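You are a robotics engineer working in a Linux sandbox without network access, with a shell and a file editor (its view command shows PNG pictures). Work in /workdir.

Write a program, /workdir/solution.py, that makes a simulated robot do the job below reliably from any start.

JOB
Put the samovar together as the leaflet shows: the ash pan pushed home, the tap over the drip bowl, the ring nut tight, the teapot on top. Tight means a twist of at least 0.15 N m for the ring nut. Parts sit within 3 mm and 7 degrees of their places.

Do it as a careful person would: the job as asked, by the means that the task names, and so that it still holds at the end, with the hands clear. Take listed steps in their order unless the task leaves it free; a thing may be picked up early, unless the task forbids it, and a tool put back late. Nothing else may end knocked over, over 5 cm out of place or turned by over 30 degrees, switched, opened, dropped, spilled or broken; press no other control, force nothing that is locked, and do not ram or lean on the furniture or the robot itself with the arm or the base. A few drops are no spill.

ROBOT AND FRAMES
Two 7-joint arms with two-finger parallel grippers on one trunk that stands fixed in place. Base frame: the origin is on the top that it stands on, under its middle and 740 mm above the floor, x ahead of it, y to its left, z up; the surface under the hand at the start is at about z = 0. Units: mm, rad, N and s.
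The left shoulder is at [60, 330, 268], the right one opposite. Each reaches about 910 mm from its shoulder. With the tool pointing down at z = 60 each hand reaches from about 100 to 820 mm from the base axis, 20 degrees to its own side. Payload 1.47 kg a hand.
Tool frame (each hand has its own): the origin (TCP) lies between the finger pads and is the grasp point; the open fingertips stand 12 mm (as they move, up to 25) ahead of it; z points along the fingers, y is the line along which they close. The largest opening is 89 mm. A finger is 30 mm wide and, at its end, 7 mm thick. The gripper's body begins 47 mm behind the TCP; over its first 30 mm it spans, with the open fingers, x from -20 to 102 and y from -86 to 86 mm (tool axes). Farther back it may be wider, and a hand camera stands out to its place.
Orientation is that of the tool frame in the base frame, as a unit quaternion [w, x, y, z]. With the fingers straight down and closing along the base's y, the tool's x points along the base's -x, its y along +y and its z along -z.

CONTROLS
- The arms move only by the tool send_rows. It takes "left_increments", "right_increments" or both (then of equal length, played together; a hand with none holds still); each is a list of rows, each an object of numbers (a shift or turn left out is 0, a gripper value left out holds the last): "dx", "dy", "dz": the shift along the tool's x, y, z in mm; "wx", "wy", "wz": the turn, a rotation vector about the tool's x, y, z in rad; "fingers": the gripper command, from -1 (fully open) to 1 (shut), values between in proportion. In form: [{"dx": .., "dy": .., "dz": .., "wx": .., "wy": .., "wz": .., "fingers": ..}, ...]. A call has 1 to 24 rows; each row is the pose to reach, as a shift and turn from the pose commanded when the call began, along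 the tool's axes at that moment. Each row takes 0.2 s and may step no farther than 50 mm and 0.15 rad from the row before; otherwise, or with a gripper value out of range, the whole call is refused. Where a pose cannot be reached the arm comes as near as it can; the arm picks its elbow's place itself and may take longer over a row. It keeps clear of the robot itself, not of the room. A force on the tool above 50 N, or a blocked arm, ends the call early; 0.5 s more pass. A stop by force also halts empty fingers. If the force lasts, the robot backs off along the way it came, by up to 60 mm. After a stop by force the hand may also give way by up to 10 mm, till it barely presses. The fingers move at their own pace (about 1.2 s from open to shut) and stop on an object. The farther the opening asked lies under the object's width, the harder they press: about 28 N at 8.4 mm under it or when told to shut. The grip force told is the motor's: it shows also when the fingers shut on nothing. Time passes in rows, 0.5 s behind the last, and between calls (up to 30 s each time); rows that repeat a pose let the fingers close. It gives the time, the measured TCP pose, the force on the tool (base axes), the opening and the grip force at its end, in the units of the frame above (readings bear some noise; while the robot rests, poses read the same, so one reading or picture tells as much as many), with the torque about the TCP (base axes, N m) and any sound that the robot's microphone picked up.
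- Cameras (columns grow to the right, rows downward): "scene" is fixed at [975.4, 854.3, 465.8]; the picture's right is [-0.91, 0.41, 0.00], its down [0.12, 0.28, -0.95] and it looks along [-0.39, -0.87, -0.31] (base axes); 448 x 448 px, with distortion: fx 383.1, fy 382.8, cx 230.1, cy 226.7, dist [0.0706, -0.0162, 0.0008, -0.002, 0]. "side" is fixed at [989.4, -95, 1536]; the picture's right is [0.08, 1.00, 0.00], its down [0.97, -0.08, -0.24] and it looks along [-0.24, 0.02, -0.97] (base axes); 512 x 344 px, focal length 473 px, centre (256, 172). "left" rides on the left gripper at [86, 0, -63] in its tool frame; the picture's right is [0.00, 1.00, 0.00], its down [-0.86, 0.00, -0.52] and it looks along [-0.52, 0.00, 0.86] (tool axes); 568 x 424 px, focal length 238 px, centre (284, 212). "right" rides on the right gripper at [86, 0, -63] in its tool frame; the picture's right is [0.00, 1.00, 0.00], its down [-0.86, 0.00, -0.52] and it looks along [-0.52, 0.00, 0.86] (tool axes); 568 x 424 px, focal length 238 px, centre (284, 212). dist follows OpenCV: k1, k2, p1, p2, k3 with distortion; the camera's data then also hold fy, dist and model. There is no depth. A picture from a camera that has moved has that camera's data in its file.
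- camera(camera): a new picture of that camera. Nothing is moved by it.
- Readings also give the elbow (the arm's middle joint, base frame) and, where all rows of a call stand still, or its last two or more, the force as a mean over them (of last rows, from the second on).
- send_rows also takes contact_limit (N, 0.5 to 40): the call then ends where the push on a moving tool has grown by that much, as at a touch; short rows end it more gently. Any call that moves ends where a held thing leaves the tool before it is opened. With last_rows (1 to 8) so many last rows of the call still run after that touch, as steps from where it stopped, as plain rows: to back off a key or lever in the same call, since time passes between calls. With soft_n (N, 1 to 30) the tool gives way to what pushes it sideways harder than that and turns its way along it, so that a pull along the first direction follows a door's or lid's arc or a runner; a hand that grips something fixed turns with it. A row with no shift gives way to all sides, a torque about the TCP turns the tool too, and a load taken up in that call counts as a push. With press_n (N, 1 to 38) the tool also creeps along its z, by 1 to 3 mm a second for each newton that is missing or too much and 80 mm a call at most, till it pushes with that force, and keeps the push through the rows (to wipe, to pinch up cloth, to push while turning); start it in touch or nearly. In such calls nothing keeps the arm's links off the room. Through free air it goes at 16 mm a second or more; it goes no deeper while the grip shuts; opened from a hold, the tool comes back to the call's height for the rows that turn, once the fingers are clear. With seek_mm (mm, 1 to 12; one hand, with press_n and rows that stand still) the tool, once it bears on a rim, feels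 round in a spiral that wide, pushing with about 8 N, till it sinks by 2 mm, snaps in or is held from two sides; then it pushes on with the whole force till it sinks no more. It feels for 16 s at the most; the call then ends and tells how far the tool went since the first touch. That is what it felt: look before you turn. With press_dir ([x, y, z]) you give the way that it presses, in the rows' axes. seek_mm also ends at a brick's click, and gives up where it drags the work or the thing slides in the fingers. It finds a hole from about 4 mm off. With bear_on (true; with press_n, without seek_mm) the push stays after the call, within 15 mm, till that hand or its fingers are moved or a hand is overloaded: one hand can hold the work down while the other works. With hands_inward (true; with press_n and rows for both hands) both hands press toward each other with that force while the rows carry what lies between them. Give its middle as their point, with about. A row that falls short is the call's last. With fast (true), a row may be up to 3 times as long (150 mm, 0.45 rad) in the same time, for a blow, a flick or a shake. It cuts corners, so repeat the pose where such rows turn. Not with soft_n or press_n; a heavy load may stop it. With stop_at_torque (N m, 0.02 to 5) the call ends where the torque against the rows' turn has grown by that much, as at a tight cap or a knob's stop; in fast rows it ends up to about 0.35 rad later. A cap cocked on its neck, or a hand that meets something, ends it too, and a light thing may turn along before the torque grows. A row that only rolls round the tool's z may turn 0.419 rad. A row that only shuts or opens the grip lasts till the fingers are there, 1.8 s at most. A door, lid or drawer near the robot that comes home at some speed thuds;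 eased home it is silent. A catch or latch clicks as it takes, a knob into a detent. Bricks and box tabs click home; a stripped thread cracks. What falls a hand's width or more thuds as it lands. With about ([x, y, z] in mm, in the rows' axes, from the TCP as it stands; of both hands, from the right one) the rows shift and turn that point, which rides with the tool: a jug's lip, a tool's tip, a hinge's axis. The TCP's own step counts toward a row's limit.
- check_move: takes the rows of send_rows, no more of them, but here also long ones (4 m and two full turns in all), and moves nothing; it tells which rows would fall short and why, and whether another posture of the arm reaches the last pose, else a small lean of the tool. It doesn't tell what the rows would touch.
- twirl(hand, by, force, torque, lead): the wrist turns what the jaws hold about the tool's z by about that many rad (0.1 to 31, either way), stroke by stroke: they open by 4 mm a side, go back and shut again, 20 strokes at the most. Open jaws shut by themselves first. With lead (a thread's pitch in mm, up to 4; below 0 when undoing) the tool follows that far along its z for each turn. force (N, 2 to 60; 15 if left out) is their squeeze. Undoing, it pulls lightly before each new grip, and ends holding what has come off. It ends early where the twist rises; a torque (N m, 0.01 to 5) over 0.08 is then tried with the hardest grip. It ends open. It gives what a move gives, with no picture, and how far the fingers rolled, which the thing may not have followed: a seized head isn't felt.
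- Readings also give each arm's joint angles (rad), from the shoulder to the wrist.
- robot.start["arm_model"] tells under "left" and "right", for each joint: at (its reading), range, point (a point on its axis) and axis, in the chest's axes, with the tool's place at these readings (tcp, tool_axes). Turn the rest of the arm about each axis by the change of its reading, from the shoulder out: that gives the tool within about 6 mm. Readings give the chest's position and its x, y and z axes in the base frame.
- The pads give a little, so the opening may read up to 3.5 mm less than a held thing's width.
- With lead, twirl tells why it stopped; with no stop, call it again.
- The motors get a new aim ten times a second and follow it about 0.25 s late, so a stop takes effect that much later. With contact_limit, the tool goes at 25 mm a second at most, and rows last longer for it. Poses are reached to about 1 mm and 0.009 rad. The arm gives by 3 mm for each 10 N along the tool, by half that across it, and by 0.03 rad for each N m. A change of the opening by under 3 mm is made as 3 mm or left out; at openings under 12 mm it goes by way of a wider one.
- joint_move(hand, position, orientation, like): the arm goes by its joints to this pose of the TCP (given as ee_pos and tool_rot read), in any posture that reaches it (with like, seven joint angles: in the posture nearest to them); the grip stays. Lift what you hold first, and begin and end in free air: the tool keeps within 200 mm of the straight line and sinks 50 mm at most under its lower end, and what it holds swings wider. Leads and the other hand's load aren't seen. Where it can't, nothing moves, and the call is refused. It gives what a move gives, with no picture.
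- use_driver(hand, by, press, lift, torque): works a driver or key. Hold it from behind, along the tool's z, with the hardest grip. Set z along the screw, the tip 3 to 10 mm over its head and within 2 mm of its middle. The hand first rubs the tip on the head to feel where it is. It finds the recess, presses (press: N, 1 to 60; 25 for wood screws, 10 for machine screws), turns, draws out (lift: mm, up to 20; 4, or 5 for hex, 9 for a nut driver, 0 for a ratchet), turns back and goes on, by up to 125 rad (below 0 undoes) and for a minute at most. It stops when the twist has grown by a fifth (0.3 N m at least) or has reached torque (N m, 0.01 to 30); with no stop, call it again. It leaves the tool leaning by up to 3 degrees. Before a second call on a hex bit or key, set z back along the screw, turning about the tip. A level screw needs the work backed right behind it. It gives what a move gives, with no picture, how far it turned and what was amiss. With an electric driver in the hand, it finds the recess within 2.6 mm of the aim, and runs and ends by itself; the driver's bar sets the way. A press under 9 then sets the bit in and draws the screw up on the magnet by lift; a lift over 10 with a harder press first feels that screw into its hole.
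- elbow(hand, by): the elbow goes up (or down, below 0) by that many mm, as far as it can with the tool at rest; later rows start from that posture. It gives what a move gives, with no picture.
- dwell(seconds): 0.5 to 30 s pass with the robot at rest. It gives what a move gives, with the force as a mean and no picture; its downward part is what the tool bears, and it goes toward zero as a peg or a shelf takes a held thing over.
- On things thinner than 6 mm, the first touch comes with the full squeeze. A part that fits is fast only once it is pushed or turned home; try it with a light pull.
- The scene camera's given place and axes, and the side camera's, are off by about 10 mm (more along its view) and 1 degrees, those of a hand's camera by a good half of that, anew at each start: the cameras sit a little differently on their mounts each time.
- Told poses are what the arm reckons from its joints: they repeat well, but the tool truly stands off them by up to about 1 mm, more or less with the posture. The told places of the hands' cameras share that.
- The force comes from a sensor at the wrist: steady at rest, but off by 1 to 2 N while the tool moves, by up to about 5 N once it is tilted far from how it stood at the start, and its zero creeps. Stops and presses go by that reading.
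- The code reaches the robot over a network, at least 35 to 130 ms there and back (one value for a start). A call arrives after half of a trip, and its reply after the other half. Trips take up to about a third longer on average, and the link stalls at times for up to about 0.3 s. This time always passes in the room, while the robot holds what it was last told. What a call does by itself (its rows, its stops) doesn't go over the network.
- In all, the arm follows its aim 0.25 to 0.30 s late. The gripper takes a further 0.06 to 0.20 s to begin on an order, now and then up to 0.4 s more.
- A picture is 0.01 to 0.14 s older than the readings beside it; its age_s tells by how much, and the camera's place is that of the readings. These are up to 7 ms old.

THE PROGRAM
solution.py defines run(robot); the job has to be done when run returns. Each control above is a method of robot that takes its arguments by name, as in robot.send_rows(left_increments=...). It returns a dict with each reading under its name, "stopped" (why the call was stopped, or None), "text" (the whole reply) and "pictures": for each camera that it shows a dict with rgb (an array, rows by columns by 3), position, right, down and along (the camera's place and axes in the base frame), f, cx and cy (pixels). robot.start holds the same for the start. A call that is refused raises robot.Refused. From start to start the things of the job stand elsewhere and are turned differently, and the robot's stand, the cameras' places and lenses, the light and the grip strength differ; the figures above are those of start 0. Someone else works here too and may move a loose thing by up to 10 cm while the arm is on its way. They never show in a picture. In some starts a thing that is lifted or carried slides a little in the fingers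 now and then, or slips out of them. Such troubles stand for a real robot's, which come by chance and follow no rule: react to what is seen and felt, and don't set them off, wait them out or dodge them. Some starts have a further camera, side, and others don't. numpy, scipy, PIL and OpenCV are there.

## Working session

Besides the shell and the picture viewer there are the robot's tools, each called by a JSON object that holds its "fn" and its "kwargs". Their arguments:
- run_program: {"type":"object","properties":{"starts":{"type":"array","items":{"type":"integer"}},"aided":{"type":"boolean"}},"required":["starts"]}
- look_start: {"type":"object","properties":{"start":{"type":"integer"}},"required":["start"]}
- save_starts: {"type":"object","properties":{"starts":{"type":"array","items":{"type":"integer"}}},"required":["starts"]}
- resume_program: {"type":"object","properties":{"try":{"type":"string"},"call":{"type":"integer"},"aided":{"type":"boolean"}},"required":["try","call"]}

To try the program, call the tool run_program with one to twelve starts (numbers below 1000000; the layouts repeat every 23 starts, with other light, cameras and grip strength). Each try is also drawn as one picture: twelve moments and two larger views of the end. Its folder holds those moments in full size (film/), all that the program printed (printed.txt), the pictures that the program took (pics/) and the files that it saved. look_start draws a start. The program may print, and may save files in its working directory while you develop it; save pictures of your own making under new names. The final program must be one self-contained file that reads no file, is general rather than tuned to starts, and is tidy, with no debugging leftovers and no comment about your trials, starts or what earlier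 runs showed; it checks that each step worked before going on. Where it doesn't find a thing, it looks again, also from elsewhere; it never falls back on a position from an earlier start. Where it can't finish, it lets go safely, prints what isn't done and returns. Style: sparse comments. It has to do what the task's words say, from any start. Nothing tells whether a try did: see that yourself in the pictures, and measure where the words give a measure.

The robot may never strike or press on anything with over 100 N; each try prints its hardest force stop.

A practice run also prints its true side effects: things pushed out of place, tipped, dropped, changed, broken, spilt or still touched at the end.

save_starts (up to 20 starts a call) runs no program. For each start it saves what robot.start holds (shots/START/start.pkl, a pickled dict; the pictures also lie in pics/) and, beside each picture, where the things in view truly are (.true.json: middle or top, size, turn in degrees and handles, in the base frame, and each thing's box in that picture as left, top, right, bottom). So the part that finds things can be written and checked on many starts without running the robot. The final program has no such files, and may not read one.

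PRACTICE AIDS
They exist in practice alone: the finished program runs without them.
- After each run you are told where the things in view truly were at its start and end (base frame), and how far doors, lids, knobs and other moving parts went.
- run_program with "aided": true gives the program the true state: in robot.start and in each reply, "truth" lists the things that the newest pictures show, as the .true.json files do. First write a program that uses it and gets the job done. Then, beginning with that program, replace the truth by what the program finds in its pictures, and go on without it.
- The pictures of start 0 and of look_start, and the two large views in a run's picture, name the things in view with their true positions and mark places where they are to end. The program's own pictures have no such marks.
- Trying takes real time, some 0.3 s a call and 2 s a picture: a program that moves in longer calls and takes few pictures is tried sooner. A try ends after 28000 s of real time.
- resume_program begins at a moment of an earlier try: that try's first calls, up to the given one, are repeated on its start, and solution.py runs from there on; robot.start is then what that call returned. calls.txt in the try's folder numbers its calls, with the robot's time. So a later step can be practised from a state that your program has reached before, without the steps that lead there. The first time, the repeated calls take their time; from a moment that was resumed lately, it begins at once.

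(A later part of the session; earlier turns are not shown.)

```bash
cd /workdir; cat src/e_find.py src/f_plan.py
```

```text
# ---------------------------------------------------------------- searching

DIRECTIONS = 8
GRID = 3.5
BYTE = 250


class TopView:
    """A view turned to look straight down, as layers of edge directions and colours; rows run along x."""
    half = 230

    def __init__(self, view):
        self.eye, self.focal = view.eye, view.focal
        slope = np.arange(-self.half, self.half + 1) / view.focal
        rays = np.stack([*np.meshgrid(slope, slope, indexing='ij'), np.full((len(slope),) * 2, -1)], -1)
        rgb, shown = view.colours(view.eye + 100 * rays), view.shows(view.eye + 100 * rays)
        weight = np.float32(shown * (1 - norm(rays[..., :2], axis=2) / slope[-1]).clip(0, .5))
        tensor, tone = edge_tensor(rgb, shown), tones(rgb)

        def packed(layer, levelled):
            return np.int8(np.round(BYTE * weight * (layer - levelled * blur(layer, 14))))

        self.weight = np.int8(BYTE * weight)
        self.layers = {name: packed(likeness(tone, name), .3) for name in COLOURS}
        for k in range(DIRECTIONS):
            a = np.pi * k / DIRECTIONS
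            edge = edginess(contrast(tensor, np.float32([np.cos(a), -np.sin(a)])))
            self.layers[k] = packed(blur(cv2.dilate(edge, np.ones((3, 3))), .7), .8)

    def read(self, layer, point, xs, ys):
        scale = self.focal / max(self.eye[2] - point[2], 1)
        i, j = (((along + point[k] - self.eye[k]) * scale + self.half + .5).astype(int).clip(0, 2 * self.half)
                for k, along in enumerate((xs, ys)))
        return layer[i][:, j]


def thinned(items, count):
    return np.random.default_rng(0).permutation(len(items))[:count]


def marks(shape, T):
    """Points of the shape seen from above, each with the layer it should show in and its weight."""
    eye = apply(inv(T), apply(T, shape.centre) + 500 * UP)
    p, tangent, weight = shape.outline(eye, max(2, shape.radius / 10))
    tangent = tangent @ T[:3, :3].T
    k = np.round(np.arctan2(tangent[:, 1], tangent[:, 0]) / np.pi * DIRECTIONS).astype(int) % DIRECTIONS
    edges = thinned(p, 60)
    top = np.flatnonzero(shape.facing @ T[2, :3] > .3)
    top = top[~shape.hides(shape.skin[top] + .5 * shape.facing[top], eye)]
    top = top[thinned(top, 20)]
    return ([(apply(T, p[i]), k[i], weight[i] / weight[edges].sum()) for i in edges]
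            + [(apply(T, shape.skin[i]), shape.material[i], .4 / len(top)) for i in top])


def scan(shape, stances, tops, area):
    """Slide each stance over the area (x from, x to, y from, y to); yields the poses that stand out, best first."""
    xs, ys = np.arange(*area[:2], GRID), np.arange(*area[2:], GRID)
    best, which = np.zeros((len(xs), len(ys))), np.zeros((len(xs), len(ys)), int)
    for n, T in enumerate(stances):
        score, seen, spots = 0 * best, 0 * best + .4 * BYTE, marks(shape, T)
        for top in tops:
            near = tuple(slice(*np.searchsorted(along, top.eye[k] + np.array([-1, 1]) * (top.eye[2] + shape.radius)))
                         for k, along in enumerate((xs, ys)))
            x, y = xs[near[0]], ys[near[1]]
            score[near] += sum(np.float32(w) * top.read(top.layers[key], p, x, y) for p, key, w in spots)
            seen[near] += np.mean([top.read(top.weight, p, x, y) for p, *_ in spots[::8]], 0)
        which[score / seen > best] = n
        best = np.maximum(best, score / seen)
    while best.max() > 0:
        i, j = np.unravel_index(best.argmax(), best.shape)
        yield best[i, j], shifted(stances[which[i, j]], [xs[i], ys[j], 0])
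        best[np.hypot(xs[:, None] - xs[i], ys - ys[j]) < 8 + shape.radius / 4] = 0


def resting(shape, R, floor):
    """The shape turned by R, with its middle over the origin and its lowest point on the floor."""
    return frame([*-(R @ shape.centre)[:2], floor - (shape.skin @ R[2]).min()], R)


def stances(part, fallen=False):
    """Ways in which a part may stand on the board or lean over its edge; or else lie."""
    yaws = [about_z(a) for a in np.arange(0, 2 * np.pi / part.turns, np.pi / 12)]
    if fallen:
        rolls = yaws[::3]
        ways = [about_z(a) @ about_y(np.pi / 2) @ R for a in np.arange(16) * np.pi / 8 for R in rolls]
        return [resting(part.shape, R, 12) for R in ways + [about_y(np.pi) @ R for R in yaws]]
    leans = [turn(ring_points(.45, 0, k * np.pi / 2)) for k in range(4 * (part.turns == ROUND))]
    return [resting(part.shape, R, 12) for R in yaws] + [resting(part.shape, R, 0) for R in leans]


def variants(part, T, board):
    """The ways a part may stand on, beside or over the board's edge, or turned round, with its top where T has it."""
    if tilt_of(T) > .9:
        return []
    shape, middle = part.shape, apply(inv(board.pose) @ T, part.shape.centre)[:2]
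    outside = abs(middle) - board.shape.bounds[1, :2]
    k = outside.argmax()
    hinge, top = np.cross(UP, board.pose[:3, k] * np.sign(middle[k])), [*shape.centre[:2], shape.bounds[1, 2]]
    inner, outer = outside[k] < -.6 * shape.radius, outside[k] > .8 * shape.radius
    ways = [(0, 12)] if inner else [(0, 0)] if outer else [(0, 12), (0, 0), (.25, 0), (.55, 0)]
    ways = [resting(shape, turn(lean * hinge) @ about_z(yaw_of(T)), floor) for lean, floor in ways]
    ways = [shifted(W, (apply(T, top) - apply(W, top)) * [1, 1, 0]) for W in ways]
    return ways + [W @ upright((0, 0, 0), np.pi) for W in ways if part.turns == 1]


def overlaps(part, T, other):
    """Whether the part at T would be in, over or under the other thing."""
    p = apply(inv(other.pose) @ T, part.balls[:, :3])
    eyes = apply(inv(other.pose), apply(T, part.shape.centre) + [2000 * UP, -2000 * UP])
    return np.mean(other.shape.hides(p, eyes[0]) | other.shape.hides(p, eyes[1])) > .3


def nearest_views(views, p, count):
    seeing = [view for view in views if view.shows(p + 15 * np.r_[np.eye(3), -np.eye(3)]).all()]
    return sorted(seeing, key=lambda view: norm((view.eye - p) * [1, 1, .5]))[:count]


def colour_match(shape, T, views):
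    found = [0]
    for view in views:
        eye = apply(inv(T), view.eye)
        k = np.flatnonzero((unit(eye - shape.skin) * shape.facing).sum(1) > .4)
        k = k[thinned(k, 150)]
        k = k[~shape.hides(shape.skin[k] + .5 * shape.facing[k], eye) & view.shows(apply(T, shape.skin[k]))]
        tone = tones(view.colours(apply(T, shape.skin[k]))) if len(k) else []
        found += [likeness(t, material) for t, material in zip(tone, shape.material[k])]
    return np.mean(found)


def shared_out(parts, found):
    """For each part one of its (rating, pose) pairs, such that no place is given twice and the sum is greatest."""
    places, offers = [], {}
    for i, part in enumerate(parts):
        for rating, T in sorted(found[i], key=lambda offer: offer[0]):
            p = apply(T, part.shape.centre)
            j = next((j for j, place in enumerate(places) if norm(place - p) < 28), len(places))
            places += [p] * (j == len(places))
            offers[i, j] = rating, T
    table = np.zeros((len(parts), len(parts) + len(places)))
    for key, (rating, _) in offers.items():
        table[key] = rating
    return [offers.get(key, (0, None)) for key in zip(*linear_sum_assignment(table, maximize=True))]


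def matched_points(views):
    """Spots that two views show alike, placed where their sight lines cross."""
    found = [np.zeros((0, 3))]
    for (a, rays_a, looks_a), (b, rays_b, looks_b) in combinations([(v.eye, *v.features()) for v in views], 2):
        if 90 < norm(a - b) < 500 and min(len(rays_a), len(rays_b)) > 5:
            pairs = cv2.BFMatcher(crossCheck=True).match(looks_a, looks_b)
            r, s = rays_a[[m.queryIdx for m in pairs]], rays_b[[m.trainIdx for m in pairs]]
            n = np.cross(r, s)
            reach = (np.cross(b - a, s) * n).sum(1) / ((n * n).sum(1) + 1e-9)
            found.append((a + reach[:, None] * r)[(abs(unit(n) @ (b - a)) < 3) & (norm(n, axis=1) > .2) & (reach > 0)])
    return np.concatenate(found)


def sloping_sheets(points):
    """The points and the upward normal of each sloping plane over the table, the fullest first."""
    points = points[(abs(points - [450, 0, 155]) < [450, 800, 125]).all(1)]
    points = points[np.unique(points // 8, axis=0, return_index=True)[1]]
    while len(points) > 15:
        a, b, c = points[np.random.default_rng(0).integers(len(points), size=(3, 6000))]
        on = [(abs((points - p) @ n) < 4) & (norm(points - p, axis=1) < 330) & (.35 < abs(n[2]) < .85)
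              for p, n in zip(a, unit(np.cross(b - a, c - a)))]
        on = max(on, key=np.sum)
        if on.sum() < 10:
            return
        n = np.linalg.svd(points[on] - points[on].mean(0), full_matrices=False)[2][2]
        yield points[on], n * np.sign(n[2])
        points = points[~on]


def leaflet_poses(shape, points, normal):
    """Poses, standing or on its back, that put the leaflet's face into the plane of the points."""
    standing = normal[2] < .6
    R = about_z(np.arctan2(normal[1], normal[0]) + (0 if standing else np.pi))
    R = R @ about_y(np.arccos(normal[2]) * (1 if standing else -1) - rad(60))
    lateral, slope = R[:, 1], np.cross(normal, R[:, 1])
    middle = points.mean(0) + lateral * np.mean(np.percentile((points - points.mean(0)) @ lateral, [2, 98]))
    T = frame(middle - R @ [20, 0, 132], R)
    T = shifted(T, slope / slope[2] * ((0 if standing else 6) - apply(T, shape.skin)[:, 2].min() + 5))
    return [shifted(T, d * lateral) for d in range(-90, 91, 18)]


# ---------------------------------------------------------------- planning

ROOMY = 20.
BACK = 70
HOVER = 22


def carried(T, balls):
    return np.einsum('nab,kb->nka', T[:, :3, :3], balls[:, :3]) + T[:, None, :3, 3]


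def backed(T, distance):
    return shifted(T, -distance * T[..., :3, 2])


def raised(T, height):
    return shifted(T, height * UP)


def strain(q):
    """How near postures come to stretched, singular or limited ones."""
    return (6 * (1 - q[..., 3]).clip(0) + .25 * abs(q[..., 4]) + 5 * (.4 - abs(q[..., 5])).clip(0)
            + .05 * abs(q[..., 6]) + (abs(q[..., 6]) - 2.5).clip(0))


def shortest_path(cost):
    """The nodes from 0 to 1; none if there is no way."""
    length, before = dijkstra(cost, indices=1, return_predecessors=True)
    path = [0] if np.isfinite(length[0]) else []
    while path and path[-1] != 1:
        path.append(before[path[-1]])
    return path


class Planner:
    """Chooses grips, viewpoints and paths that keep clear of everything whose pose is known."""

    def __init__(self, hands, things):
        self.hands, self.things, self.ignored = hands, things, []

    def known(self, *but):
        return [t for t in self.things if t.pose is not None and t not in (*but, *self.ignored)]

    def room(self, hand, q, width, things, target=None, load=None):
        """For each posture its spare room to each thing, to the table and to the other arm."""
        T, grip = hand.arm.pose(q), gripper_balls(width)
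        p = np.concatenate([hand.arm.balls(q), carried(T, grip)], 1)
        r = np.r_[hand.arm.radii, grip[:, 3]]
        other = self.hands[hand is self.hands[0]]
        p2 = np.r_[other.arm.balls(other.q)[0], apply(other.pose, [(20, 0, -70), (0, 0, -20)])]
        gaps = [(norm(p[:, r > 15, None] - p2, axis=3) - r[r > 15, None] - np.r_[other.arm.radii, 95, 65])
                .min((1, 2)) - 20, (p[..., 2] - r - np.where(r > 15, 24, 0)).min(1)]
        if load:
            p, r = np.concatenate([p, carried(T @ hand.held, load.balls)], 1), np.r_[r, load.balls[:, 3]]
        for thing in things:
            local, far = apply(inv(thing.pose), p), ROOMY + thing.margin
            near, gap = within(local, thing.shape.bounds, r + far), np.full(p.shape[:2], far)
            if near.any():
                radii = np.broadcast_to(r, near.shape)[near]
                gap[near] = thing.shape.distance(local[near], radii + far) - radii
            gaps.append(gap.min(1) - (-1 if thing is target else thing.margin))
        return np.array(gaps).T.clip(None, ROOMY)

    def rate(self, hand, legs, target=None):
        """Costs of alternative ways through legs of (poses, width, things); also the postures at the first leg."""
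        first, ok = hand.arm.solve(legs[0][0])
        live = np.flatnonzero(ok)
        q, worst = first[live], np.zeros(len(live))
        for T, width, things in legs:
            if len(live):
                step, ok = hand.arm.solve(T[live], q)
                gaps = self.room(hand, step, width, things, target)
                ok &= (abs(step - q).max(1) < 1.2) & (gaps.min(1) > 0)
                worst = np.maximum(worst, strain(step) + (6 / (gaps.clip(0) + 3) - 6 / (ROOMY + 3)).sum(1))
                live, q, worst = live[ok], step[ok], worst[ok]
        cost = np.full(len(first), np.inf)
        cost[live] = worst
        return cost, first

    def rate_takes(self, hand, part, T):
        legs = [(backed(T, d), part.opening, self.known()) for d in (0, 15, 32, 50, BACK)]
        return self.rate(hand, legs + [(raised(T, z), part.width, self.known(part)) for z in (25, 60)], part)[0]

    def rate_puts(self, hand, part, T, entry):
        things = self.known(part)
        legs = [(backed(T, d), part.width + 10, things) for d in (0, 20, 45, BACK)]
        legs += [(shifted(T, t * entry), part.width, things) for t in np.arange(1, 0, -25 / (norm(entry) + 1))[::-1]]
        return self.rate(hand, legs + [(raised(shifted(T, entry), HOVER), part.width, things)])[0]

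    def takes(self, hand, part):
        """Tool poses (turn, grip) that take the part where it lies, and their costs."""
        turned = np.concatenate([part.twins(part.pose @ upright((0, 0, 0), a)) for a in part.play])
        T = turned[:, None] @ part.grips
        cost = self.rate_takes(hand, part, T.reshape(-1, 4, 4)).reshape(T.shape[:2])
        for R in part.tried:
            cost += .7 * ((T[..., :3, :3] * R).sum((2, 3)) > 2.8)
        return T, cost + part.awkward + 8 * abs(part.play).repeat(part.turns)[:, None]

    def puts(self, hand, part, place, entry, grips):
        """The part's poses at `place` (twin), and the costs (twin, grip) of putting it there."""
        twins = part.twins(place)
        T = twins[:, None] @ grips
        return twins, self.rate_puts(hand, part, T.reshape(-1, 4, 4), entry).reshape(T.shape[:2])

    def can_take(self, part):
        return any(np.isfinite(self.takes(hand, part)[1]).any() for hand in self.hands)

    def can_put(self, part):
        return any(np.isfinite(self.puts(hand, part, *part.lead_in(), part.grips)[1]).any() for hand in self.hands)

    def transfer(self, part, place, entry, takes=None):
        """The best (hand, tool pose, grip) that takes the part so that it can be put at `place`, or None."""
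        best, least = None, np.inf
        for hand, (T, cost) in zip(self.hands, takes or [self.takes(hand, part) for hand in self.hands]):
            usable = np.isfinite(cost).any(0)
            if usable.any():
                cost = cost[:, usable] + self.puts(hand, part, place, entry, part.grips[usable])[1].min(0)
                if cost.min() < least:
                    i, j = np.unravel_index(cost.argmin(), cost.shape)
                    best, least = (hand, T[:, usable][i, j], part.grips[usable][j]), cost.min()
        return best

    def without(self, things, test):
        self.ignored = things
        passed, self.ignored = test(), []
        return passed

    def blockers(self, test, suspects):
        """The fewest and smallest suspects that have to go for the test to pass; none if that isn't enough."""
        if not self.without(suspects, test):
            return []
        for part in sorted(suspects, key=lambda part: -part.shape.radius):
            rest = [p for p in suspects if p is not part]
            if self.without(rest, test):
                suspects = rest
        return suspects

    def free_spots(self, part, board, shunned):
        """Level poses on the board where the part would stand free, the likeliest first."""
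        cell, corner = 4, board.shape.bounds[0, :2] - 120
        size = (-2 * corner / cell).astype(int)

        def cells(p):
            return tuple(np.moveaxis(((p[..., :2] - corner) / cell).astype(int).clip(0, size - 1), -1, 0))

        back, free = inv(board.pose), np.ones(size, np.uint8)
        for thing in self.known(part, board):
            cv2.fillConvexPoly(free, cv2.convexHull(np.int32(cells(apply(back @ thing.pose, thing.shape.skin))).T
                                                    [:, ::-1].copy()), 0)
        space = cell * cv2.distanceTransform(free, cv2.DIST_L2, 5)
        (x, y, top), yaws = board.shape.bounds[1] - 3, np.arange(0, 360, 30 if part.turns < ROUND else 360)
        T = np.array([upright((a, b, top), rad(yaw)) for a in np.arange(-x, x, 20) for b in np.arange(-y, y, 20)
                      for yaw in yaws])
        foot = carried(T, part.balls[part.balls[:, 2] < 5])
        T = T[(abs(foot[..., :2]) < [x - 8, y - 8]).all((1, 2))]
        gap = space[cells(carried(T, part.balls))].min(1)
        T, gap = board.pose @ T[gap > 12], gap[gap > 12]
        p = T[:, :2, 3]
        cost = (150 / gap.clip(0, 50) + (200 - norm(p - shunned[:2], axis=1)).clip(0) / 25
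                + (norm(p, axis=1) - 620).clip(0) / 40 + norm(p - part.pose[:2, 3], axis=1) / 200)
        while len(T):
            spot = T[cost.argmin()]
            yield spot
            unlike = (norm(T[:, :2, 3] - spot[:2, 3], axis=1) > 50) | (T[:, :2, 0] @ spot[:2, 0] < .8)
            T, cost = T[unlike], cost[unlike]

    def viewpoint(self, hand, target, distance, part=None, besides=()):
        """The cheapest (cost, posture) for a picture of the target from a direction unlike `besides`."""
        R = np.array([hand_axes(rad(h), rad(p)) for h in range(0, 360, 30) for p in (-12, 3, 18, 45, 60, 72)])
        sight = R @ unit(MOUNT[:3, :3] @ [0, -.15, 1])
        eye = target - distance * sight
        T = np.array([frame(e - r @ MOUNT[:3, 3], r) for e, r in zip(eye, R)])
        q, ok = hand.arm.solve(T)
        cost = strain(q) + .4 * abs(q - hand.q).max(1) + 6 * (sight[:, 2] + .85).clip(0)
        for other in besides:
            cost += 30 * (sight @ unit(target - other) - .78).clip(0)
        for thing in self.known(part):
            back = inv(thing.pose)
            for k in np.flatnonzero(ok):
                spots = target + 20 * ring_points(1, 0, np.arange(5) * 1.26) - 25 * sight[k]
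                cost[k] += 5 * thing.shape.hides(apply(back, spots), apply(back, eye[k])).mean()
        ok[ok] = self.room(hand, q[ok], hand.width, self.known()).min(1) > 16
        cost[~ok] = np.inf
        return cost.min(), q[cost.argmin()]

    def route(self, hand, goal):
        """Postures that lead to the goal by straight moves of the joints, or None."""
        things, (start, end) = self.known(hand.load), hand.arm.pose([hand.q, goal])
        stops, seeds = [], []
        for T, q in (start, hand.q), (end, goal):
            inward = unit((hand.arm.shoulder - T[:3, 3]) * [1, 1, 0])
            for lift, pull in product((70, 150, 250, 360), (0, 90, 200)):
                stops.append(shifted(T, lift * UP + pull * inward))
                seeds.append(q)
        long_way = -2 * np.pi * np.sign(yaw_of(end @ inv(start)))
        for t, height, swing in product((.17, .33, .5, .67, .83), (300, 440), (0, long_way)):
            T = between(start, end, t)
            inward = unit((hand.arm.shoulder - T[:3, 3]) * [1, 1, 0])
            stops.append(frame([*(T[:3, 3] + 70 * inward)[:2], height], about_z(t * swing) @ T[:3, :3]))
            seeds.append(hand.q + t * (goal - hand.q))
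        q, ok = hand.arm.solve(stops, np.array(seeds))
        nodes = np.r_[[hand.q, goal], q[ok & (np.array(stops)[:, 2, 3] < 700)]]
        spare = self.room(hand, nodes, hand.width, things, load=hand.load).min(1)
        for gap, lean in (15, .4), (7, 1):
            cost = 1 + abs(nodes[:, None] - nodes).max(2) + .1 * norm(nodes[:, None] - nodes, axis=2)
            blocked = np.r_[False, False, spare[2:] < gap]
            cost[blocked], cost[:, blocked] = np.inf, np.inf
            while path := shortest_path(cost):
                for a, b in zip(path, path[1:]):
                    if not self.passable(hand, nodes[a], nodes[b], spare[[a, b]], things, gap, lean):
                        cost[a, b] = cost[b, a] = np.inf
                        break
                else:
                    return nodes[path[1:]]
        return None

    def passable(self, hand, a, b, spare, things, gap, lean):
        t = np.linspace(0, 1, int(25 * abs(b - a).sum() ** .7) + 6)[:, None]
        q = a + t * (b - a)
        T = hand.arm.pose(q)
        p = T[:, :3, 3]
        stray = norm(p - p[0] - t * (p[-1] - p[0]), axis=1).max()
        if stray > 170 or p[:, 2].min() < min(p[[0, -1], 2]) - 35 or p[:, 0].min() < min(230, *p[[0, -1], 0]) - 1:
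            return False
        if hand.load:
            tilt = np.arccos((T @ hand.held)[:, 2, 2].clip(-1, 1))
            if tilt.max() > max(tilt[[0, -1]]) + lean:
                return False
        need = np.min([gap + 0 * t[:, 0], spare[0] - 1 + .25 * norm(p - p[0], axis=1),
                       spare[1] - 1 + .25 * norm(p - p[-1], axis=1)], 0)
        return bool((self.room(hand, q, hand.width, things, load=hand.load).min(1) >= need).all())
```

```bash
cd /workdir; cat src/g_hand.py src/h_job.py
```

```text
# ---------------------------------------------------------------- hands

# edges of one open finger in the tool frame: from, to, samples, dark side
FINGER_EDGES = [((-13.3, -44.35, 3.9), (-13.3, -44.35, -23.2), 14, 1),
                ((3.1, -44.35, 9.85), (-12.8, -44.35, 9.85), 8, 1),
                ((16.23, -48.8, 9.68), (16.23, -47.2, 9.68), 3, 1),
                ((17.22, -50.89, 8.75), (17.22, -51.1, -4.9), 5, -1),
                ((9.63, -57.62, -9.65), (9.52, -57.81, -26.05), 9, -1),
                ((9.61, -63.87, -35.18), (10.31, -73.06, -45.17), 10, -1)]


def camera_mount(pictures):
    """The hand camera's true pose on the gripper, from pictures of the open fingers."""
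    edges = [(np.add(a, t * np.subtract(b, a)) * [1, m, 1], np.subtract(b, a) * [1, m, 1] / 100, dark * m)
             for a, b, count, dark in FINGER_EDGES for m in (1, -1) for t in spread(count, 1)]
    p, tangent, dark = map(np.array, zip(*edges))
    focal, middle = pictures[0]['f'], np.array([pictures[0]['cx'], pictures[0]['cy']]) - .5
    greys = [blur(picture['rgb'].astype(np.float32).mean(2), .6) for picture in pictures]
    shade = blur(np.median(greys, 0), 1.5)

    def mount(x):
        return MOUNT @ frame(x[:3], turn(x[3:6] / 100))

    def project(x, points):
        c = apply(inv(mount(x)), points)
        return c[:, :2] / c[:, 2:] * focal + middle

    def outward(x):
        u = project(x, p)
        return u, across(u, project(x, p + tangent)) * dark[:, None]

    def stands_out(x):
        u, n = outward(x)
        inner, outer = sample(shade, u - 3 * n), sample(shade, u + 3 * n)
        return np.mean((outer - inner) / (outer + inner + 10) * (outer > 0))

    x = max(np.random.default_rng(0).normal(size=(2000, 7)) * [4.5, 4.5, 5.5, .3, .3, .3, 0], key=stands_out)
    for reach in (10, 6, 4, 2.5, 2):
        u, n = outward(x)
        offset, i, seen = np.arange(-reach - 1, reach + 1.1, .5), np.arange(len(u)), []
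        for grey in greys:
            profile = sample(grey, u[:, None] + offset[:, None] * n[:, None])
            rise = profile[:, 2:] - profile[:, :-2]
            k = (rise * np.exp(-(profile[:, :-2] - 90).clip(0) / 30))[:, 1:-1].argmax(1) + 1
            k = (k + (rise[i, k + 1] > rise[i, k])).clip(1, rise.shape[1] - 2)
            a, b, c = rise[i, k - 1], rise[i, k], rise[i, k + 1]
            peak = offset[k + 1] + .25 * ((c - a) / np.maximum(2 * b - a - c, 1e-3)).clip(-2, 2)
            sure = (b > 8) & (b >= a) & (b >= c) & (u[:, 1] < len(grey) - 4)
            seen.append((p[sure], (u + n * peak[:, None])[sure], n[sure]))
        points, pixels, normals = map(np.concatenate, zip(*seen))
        x = least_squares(lambda x: np.r_[((project(x, points) - pixels) * normals).sum(1) + x[6],
                                          x * [.05, .05, .05, .5, .5, .5, 3]],
                          x, loss='soft_l1' if reach > 3 else 'cauchy', f_scale=reach / 8).x
    return mount(x)


def tool_pose(picture):
    u, _, v = np.linalg.svd(np.transpose([picture['right'], picture['down'], picture['along']]))
    return frame(picture['position'], u @ v) @ inv(MOUNT)


class Hand:
    """One arm with its gripper and camera. `load` is the part it holds, `held` that part's pose in the tool."""

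    def __init__(self, robot, name):
        self.robot, self.name = robot, name
        chest = frame(robot.start['chest position'], np.transpose(robot.start['chest axes']))
        self.arm = Arm(robot.start['arm_model'][name], chest)
        self.mount, self.load, self.held, self.hold = MOUNT, None, None, 0
        self.read(robot.start)
        self.aim = self.pose[:3, :3]

    def read(self, reply):
        w, x, y, z = reply[self.name + '_tool_rot']
        self.pose = frame(reply[self.name + '_ee_pos'], Rotation.from_quat([x, y, z, w]).as_matrix())
        self.q, self.force = np.array(reply[self.name + '_joint angles']), np.array(reply[self.name + '_force'])
        self.width = min(max(reply[self.name + '_width'], 0), WIDEST)
        return reply

    def rows(self, rows, **options):
        return self.read(self.robot.send_rows(**{self.name + '_increments': rows}, **options))

    def move(self, T, pace=20, **options):
        """Go straight to the pose; tells whether it got there unstopped."""
        shift = self.aim.T @ (T[:3, 3] - self.pose[:3, 3])
        twist = self.aim.T @ turn_of(T[:3, :3] @ self.pose[:3, :3].T)
        count = int(min(max(norm(shift) / pace, norm(twist) / .08), 22)) + 1
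        keys = 'dx', 'dy', 'dz', 'wx', 'wy', 'wz'
        rows = [dict(zip(keys, (np.r_[shift, twist] * (k + 1) / count).tolist())) for k in range(count)]
        stopped = self.rows(rows + rows[-1:], **options)['stopped']
        self.aim = self.aim @ turn(twist)
        if norm(turn_of(self.aim.T @ self.pose[:3, :3])) > .03:
            self.aim = self.pose[:3, :3]
        return not stopped

    def jump(self, q):
        """Go to the posture by a straight move of the joints; tells whether it got there unstopped."""
        T = self.arm.pose(q)[0]
        x, y, z, w = Rotation.from_matrix(T[:3, :3]).as_quat().tolist()
        try:
            reply = self.read(self.robot.joint_move(hand=self.name, position=T[:3, 3].tolist(),
                                                    orientation=[w, x, y, z], like=q.tolist()))
        except self.robot.Refused:
            steps = np.linspace(self.q, q, int(4 * abs(q - self.q).max()) + 3)[1:]
            return all(self.move(step, 35) for step in self.arm.pose(steps))
        self.aim = self.pose[:3, :3] if reply['stopped'] else T[:3, :3]
        return not reply['stopped']

    def grip(self, width):
        self.rows([{'fingers': float(np.clip(1 - 2 * width / WIDEST, -1, 1))}] * 2)

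    def twirl(self, torque):
        """Screw on what is between the fingers; tells whether it came to a stop."""
        reply = self.read(self.robot.twirl(hand=self.name, by=12, force=20, torque=torque, lead=3))
        self.aim = self.pose[:3, :3]
        return 'twist' in (reply['stopped'] or '')

    def resists(self, width, torque):
        """Whether what is between the fingers withstands that twist."""
        self.grip(width - 10)
        reply = self.rows([{'wz': .02 * k} for k in range(1, 13)], stop_at_torque=torque)
        self.grip(width + 8)
        self.aim = self.pose[:3, :3]
        return 'torque' in (reply['stopped'] or '')

    def slipped(self):
        return self.load is not None and self.width < self.hold - 3

    def check_grip(self):
        if self.slipped():
            raise self.let_go().missed('slipped out')

    def let_go(self):
        part, self.load = self.load, None
        part.pose = self.pose @ self.held
        self.grip(part.width + 10)
        self.back_off()
        return part

    def back_off(self):
        self.move(backed(self.pose, 25), 8)
        self.move(backed(self.pose, BACK - 25))

    def picture(self):
        picture = self.robot.camera(camera=self.name)['pictures'][self.name]
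        self.pose = tool_pose(picture)
        return picture

    def view(self, picture):
        pose = tool_pose(picture)
        return View(picture, pose @ self.mount, [apply(pose, c) for c in gripper_corners(self.width)])

    def look(self):
        return self.view(self.picture())


# ---------------------------------------------------------------- the table

FREE = 10, 10, 10, .3, .3, .3
LEVEL = 5, 5, .7, .003, .003, .1
SLIDING = 20, 20, .5, .002, .002, .1
WIDE, FINE = (5, 3, 2, 1.3, .8), (1.3, .8)
GOOD, SURE, FOUND = .3, .42, .45
TABLE = 100, 870, -770, 770
# camera place (y toward the hand's own side), heading and pitch
OVERVIEW = [((330, 300, 570), 0, 14), ((440, 130, 470), 180, 25), ((440, 420, 500), -150, 35),
            ((600, 490, 420), -70, 25), ((700, 320, 400), 0, 14), ((700, 90, 400), 0, 14), ((540, 260, 420), 0, 27)]


def around(p, x, y):
    return p[0] - x, p[0] + x, p[1] - y, p[1] + y


def best_fit(fits):
    return max(fits, key=lambda found: found[1], default=(None, 0))


class Station:
    """The robot and what it knows of the table: moving about and finding things."""

    def __init__(self, robot):
        self.robot = robot
        self.hands = [Hand(robot, name) for name in HANDS]
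        self.base, self.parts = make_parts()
        self.board, self.leaflet, self.stand = make_fixtures()
        self.unseen = Part('unseen', Shape(200, air=[box(170, 850, -700, 700, 0, 275)]), margin=0)
        self.unseen.pose, self.doubts = np.eye(4), []
        self.plan = Planner(self.hands, [self.unseen, self.board, self.leaflet, self.stand, self.base] + self.parts)

    def assembly(self):
        return [self.base] + [part for part in self.parts if part.placed]

    def loose(self):
        return [part for part in self.parts if not part.placed]

    # moving

    def go(self, hand, q):
        path = self.plan.route(hand, q)
        if path is None:
            raise Setback('no clear way for the arm')
        for stop in path:
            arrived = hand.jump(stop)
            hand.check_grip()
            if not arrived:
                raise Setback('the arm was stopped on its way')

    def go_to(self, hand, T):
        q, ok = hand.arm.solve(T)
        if not ok[0]:
            raise Setback('out of reach')
        self.go(hand, q[0])

    def rest(self, hand):
        return frame(hand.arm.shoulder + [250, np.copysign(130, hand.arm.shoulder[1]), 250], hand_axes(0, 0))

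    def park(self, hand):
        if norm(hand.pose[:3, 3] - self.rest(hand)[:3, 3]) > 20:
            self.go_to(hand, self.rest(hand))

    def use(self, hand):
        self.park(self.hands[hand is self.hands[0]])
        return hand

    def hand_at_work(self):
        return max(self.hands, key=lambda hand: norm(hand.pose[:3, 3] - self.rest(hand)[:3, 3]))

    def hand_near(self, p):
        return self.use(min(self.hands, key=lambda hand: norm(hand.arm.shoulder - p)))

    @contextmanager
    def as_if_parked(self):
        actual = [(hand.q, hand.pose) for hand in self.hands]
        for hand in self.hands:
            hand.pose = self.rest(hand)
            hand.q = hand.arm.solve(hand.pose)[0][0]
        try:
            yield
        finally:
            for hand, state in zip(self.hands, actual):
                hand.q, hand.pose = state

    # seeing

    def overview(self, hand):
        """Pictures of the hand's half of the table from high up."""
        side, pictures = np.sign(hand.arm.shoulder[1]), [hand.picture()]
        for (x, y, z), heading, pitch in OVERVIEW:
            R = hand_axes(side * rad(heading), rad(pitch))
            q, ok = hand.arm.solve([frame([x, side * y, z + lift] - R @ MOUNT[:3, 3], R) for lift in (0, 70, 140)])
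            ok &= self.plan.room(self.use(hand), q, hand.width, self.plan.known()).min(1) > 5
            if ok.any():
                self.go(hand, q[ok.argmax()])
                pictures.append(hand.picture())
        return pictures

    def views_at(self, hand, target, distance, count, part=None):
        views = []
        for _ in range(count):
            for more in (0, 60, 130):
                cost, q = self.plan.viewpoint(hand, target, distance + more, part, [v.eye for v in views])
                if cost < 8:
                    break
            if np.isfinite(cost):
                self.go(hand, q)
                views.append(hand.look())
        return views

    def views_of(self, part, hand):
        return self.views_at(hand, apply(part.pose, part.sight), 130 + 1.3 * part.shape.radius, 2, part)

    def refit(self, part, views, give=FREE, start=None, **options):
        start = part.pose if start is None else start
        M, match = fit([(part.shape, start)], views, bodies(self.plan.known(part, self.board)), give, **options)
        return M @ start, match

    def settle(self, part, views, start):
        """The best fit of a loose part near that pose, stood level where it nearly is."""
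        T, match = best_fit(self.refit(part, views, start=T) for T in [start] + variants(part, start, self.board))
        floor = 12 * (T[2, 3] > 6)
        if tilt_of(T) < .07 and abs(T[2, 3] - floor) < 3:
            T, match = self.refit(part, views, LEVEL, upright([*T[:2, 3], floor], yaw_of(T)), blurs=FINE)
        return T, match

    # finding

    def find_fixtures(self, views, tops):
        board, leaflet = self.board, self.leaflet
        ways = [upright((0, 0, 0), rad(yaw)) for yaw in np.arange(-9, 10, 1.5)]
        T, match = best_fit(self.refit(board, views, SLIDING, T, blurs=WIDE[:-1])
                            for _, T in islice(scan(board.shape, ways, tops, (400, 750, -350, 350)), 4))
        if match < .2:
            raise Setback('the board was not found')
        board.pose, self.stand.pose = T, T @ frame(self.stand.at)
        for sheet in islice(sloping_sheets(matched_points(views)), 3):
            T, match = best_fit(self.refit(leaflet, views, (8, 8, 5, .03, .03, .03), T, blurs=WIDE[:-1])
                                for T in leaflet_poses(leaflet.shape, *sheet))
            if match > .35 or len(sheet[0]) > 80:
                leaflet.pose = T
                break

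    def rated(self, part, views, tops, area, fallen=False):
        """(rating, pose) at the likeliest places that no other thing takes up."""
        found, others = [], self.plan.known(part, self.board, self.stand)
        for _, T in islice(scan(part.shape, stances(part, fallen), tops, area), 25):
            near = nearest_views(views, apply(T, part.shape.centre), 4)
            if near and not any(overlaps(part, T, other) for other in others):
                T, match = self.settle(part, near, self.refit(part, near, start=T, blurs=(3, 2))[0])
                if -4 < apply(T, part.shape.skin)[:, 2].min() < 20:
                    found.append((match + .3 * colour_match(part.shape, T, near), T))
                if len(found) > 4:
                    break
        return found

    def find(self, parts, views, tops, area):
        """Give the parts the poses that fit best, the big ones first and no two in one place."""
        for part in parts:
            part.pose = None
        big = sorted((part for part in parts if part.shape.radius > 60), key=lambda part: -part.shape.radius)
        ratings = {}
        for group in [[part] for part in big] + [[part for part in parts if part not in big]]:
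            for part, (rating, T) in zip(group, shared_out(group, [self.rated(p, views, tops, area) for p in group])):
                part.pose, ratings[part] = T if rating > FOUND else None, rating
        for part in parts:
            if ratings[part] < .6 and part is not self.base:
                for rating, T in self.rated(part, views, tops, area, fallen=True):
                    if rating > max(ratings[part], FOUND) + .05:
                        part.pose, ratings[part] = T, rating
            part.lost = part.pose is None

    def survey(self):
        """Look over the whole table and find all that is loose; the first time also how the cameras sit."""
        views, first = [], self.board.pose is None
        for hand in self.hands:
            hand.grip(WIDEST)
            self.park(hand)
        for hand in self.hands:
            pictures = self.overview(hand)
            if first:
                hand.mount = camera_mount(pictures)
            views += [hand.view(picture) for picture in pictures]
        self.interpret(views, first)

    def interpret(self, views, first):
        tops, self.unseen.pose = [TopView(view) for view in views], None
        try:
            if first:
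                self.find_fixtures(views, tops)
            missing = [self.base] * (first or self.base.lost) + self.loose()
            self.find(missing, views, tops, around(self.board.pose[:3, 3], 260, 560) if first else TABLE)
        finally:
            self.unseen.pose = np.eye(4) if self.base.pose is None else None

    def search(self, part):
        """Find a lost part: near where it was, else anywhere."""
        if part.pose is not None:
            p = part.centre() * [1, 1, 0] + 30 * UP
            views = self.views_at(self.hand_near(p), p, 260 + part.shape.radius, 3, part)
            self.find([part], views, [TopView(view) for view in views], around(p, 150, 150))
        if part.lost:
            self.survey()
        if part.lost:
            raise Setback(f'the {part.name} was not found')

    def inspect(self, part, hand):
        views = self.views_of(part, hand)
        T, match = self.settle(part, views, part.pose)
        if match < SURE:
            raise part.missed('is not where it was')
        part.pose = T
        return views
```

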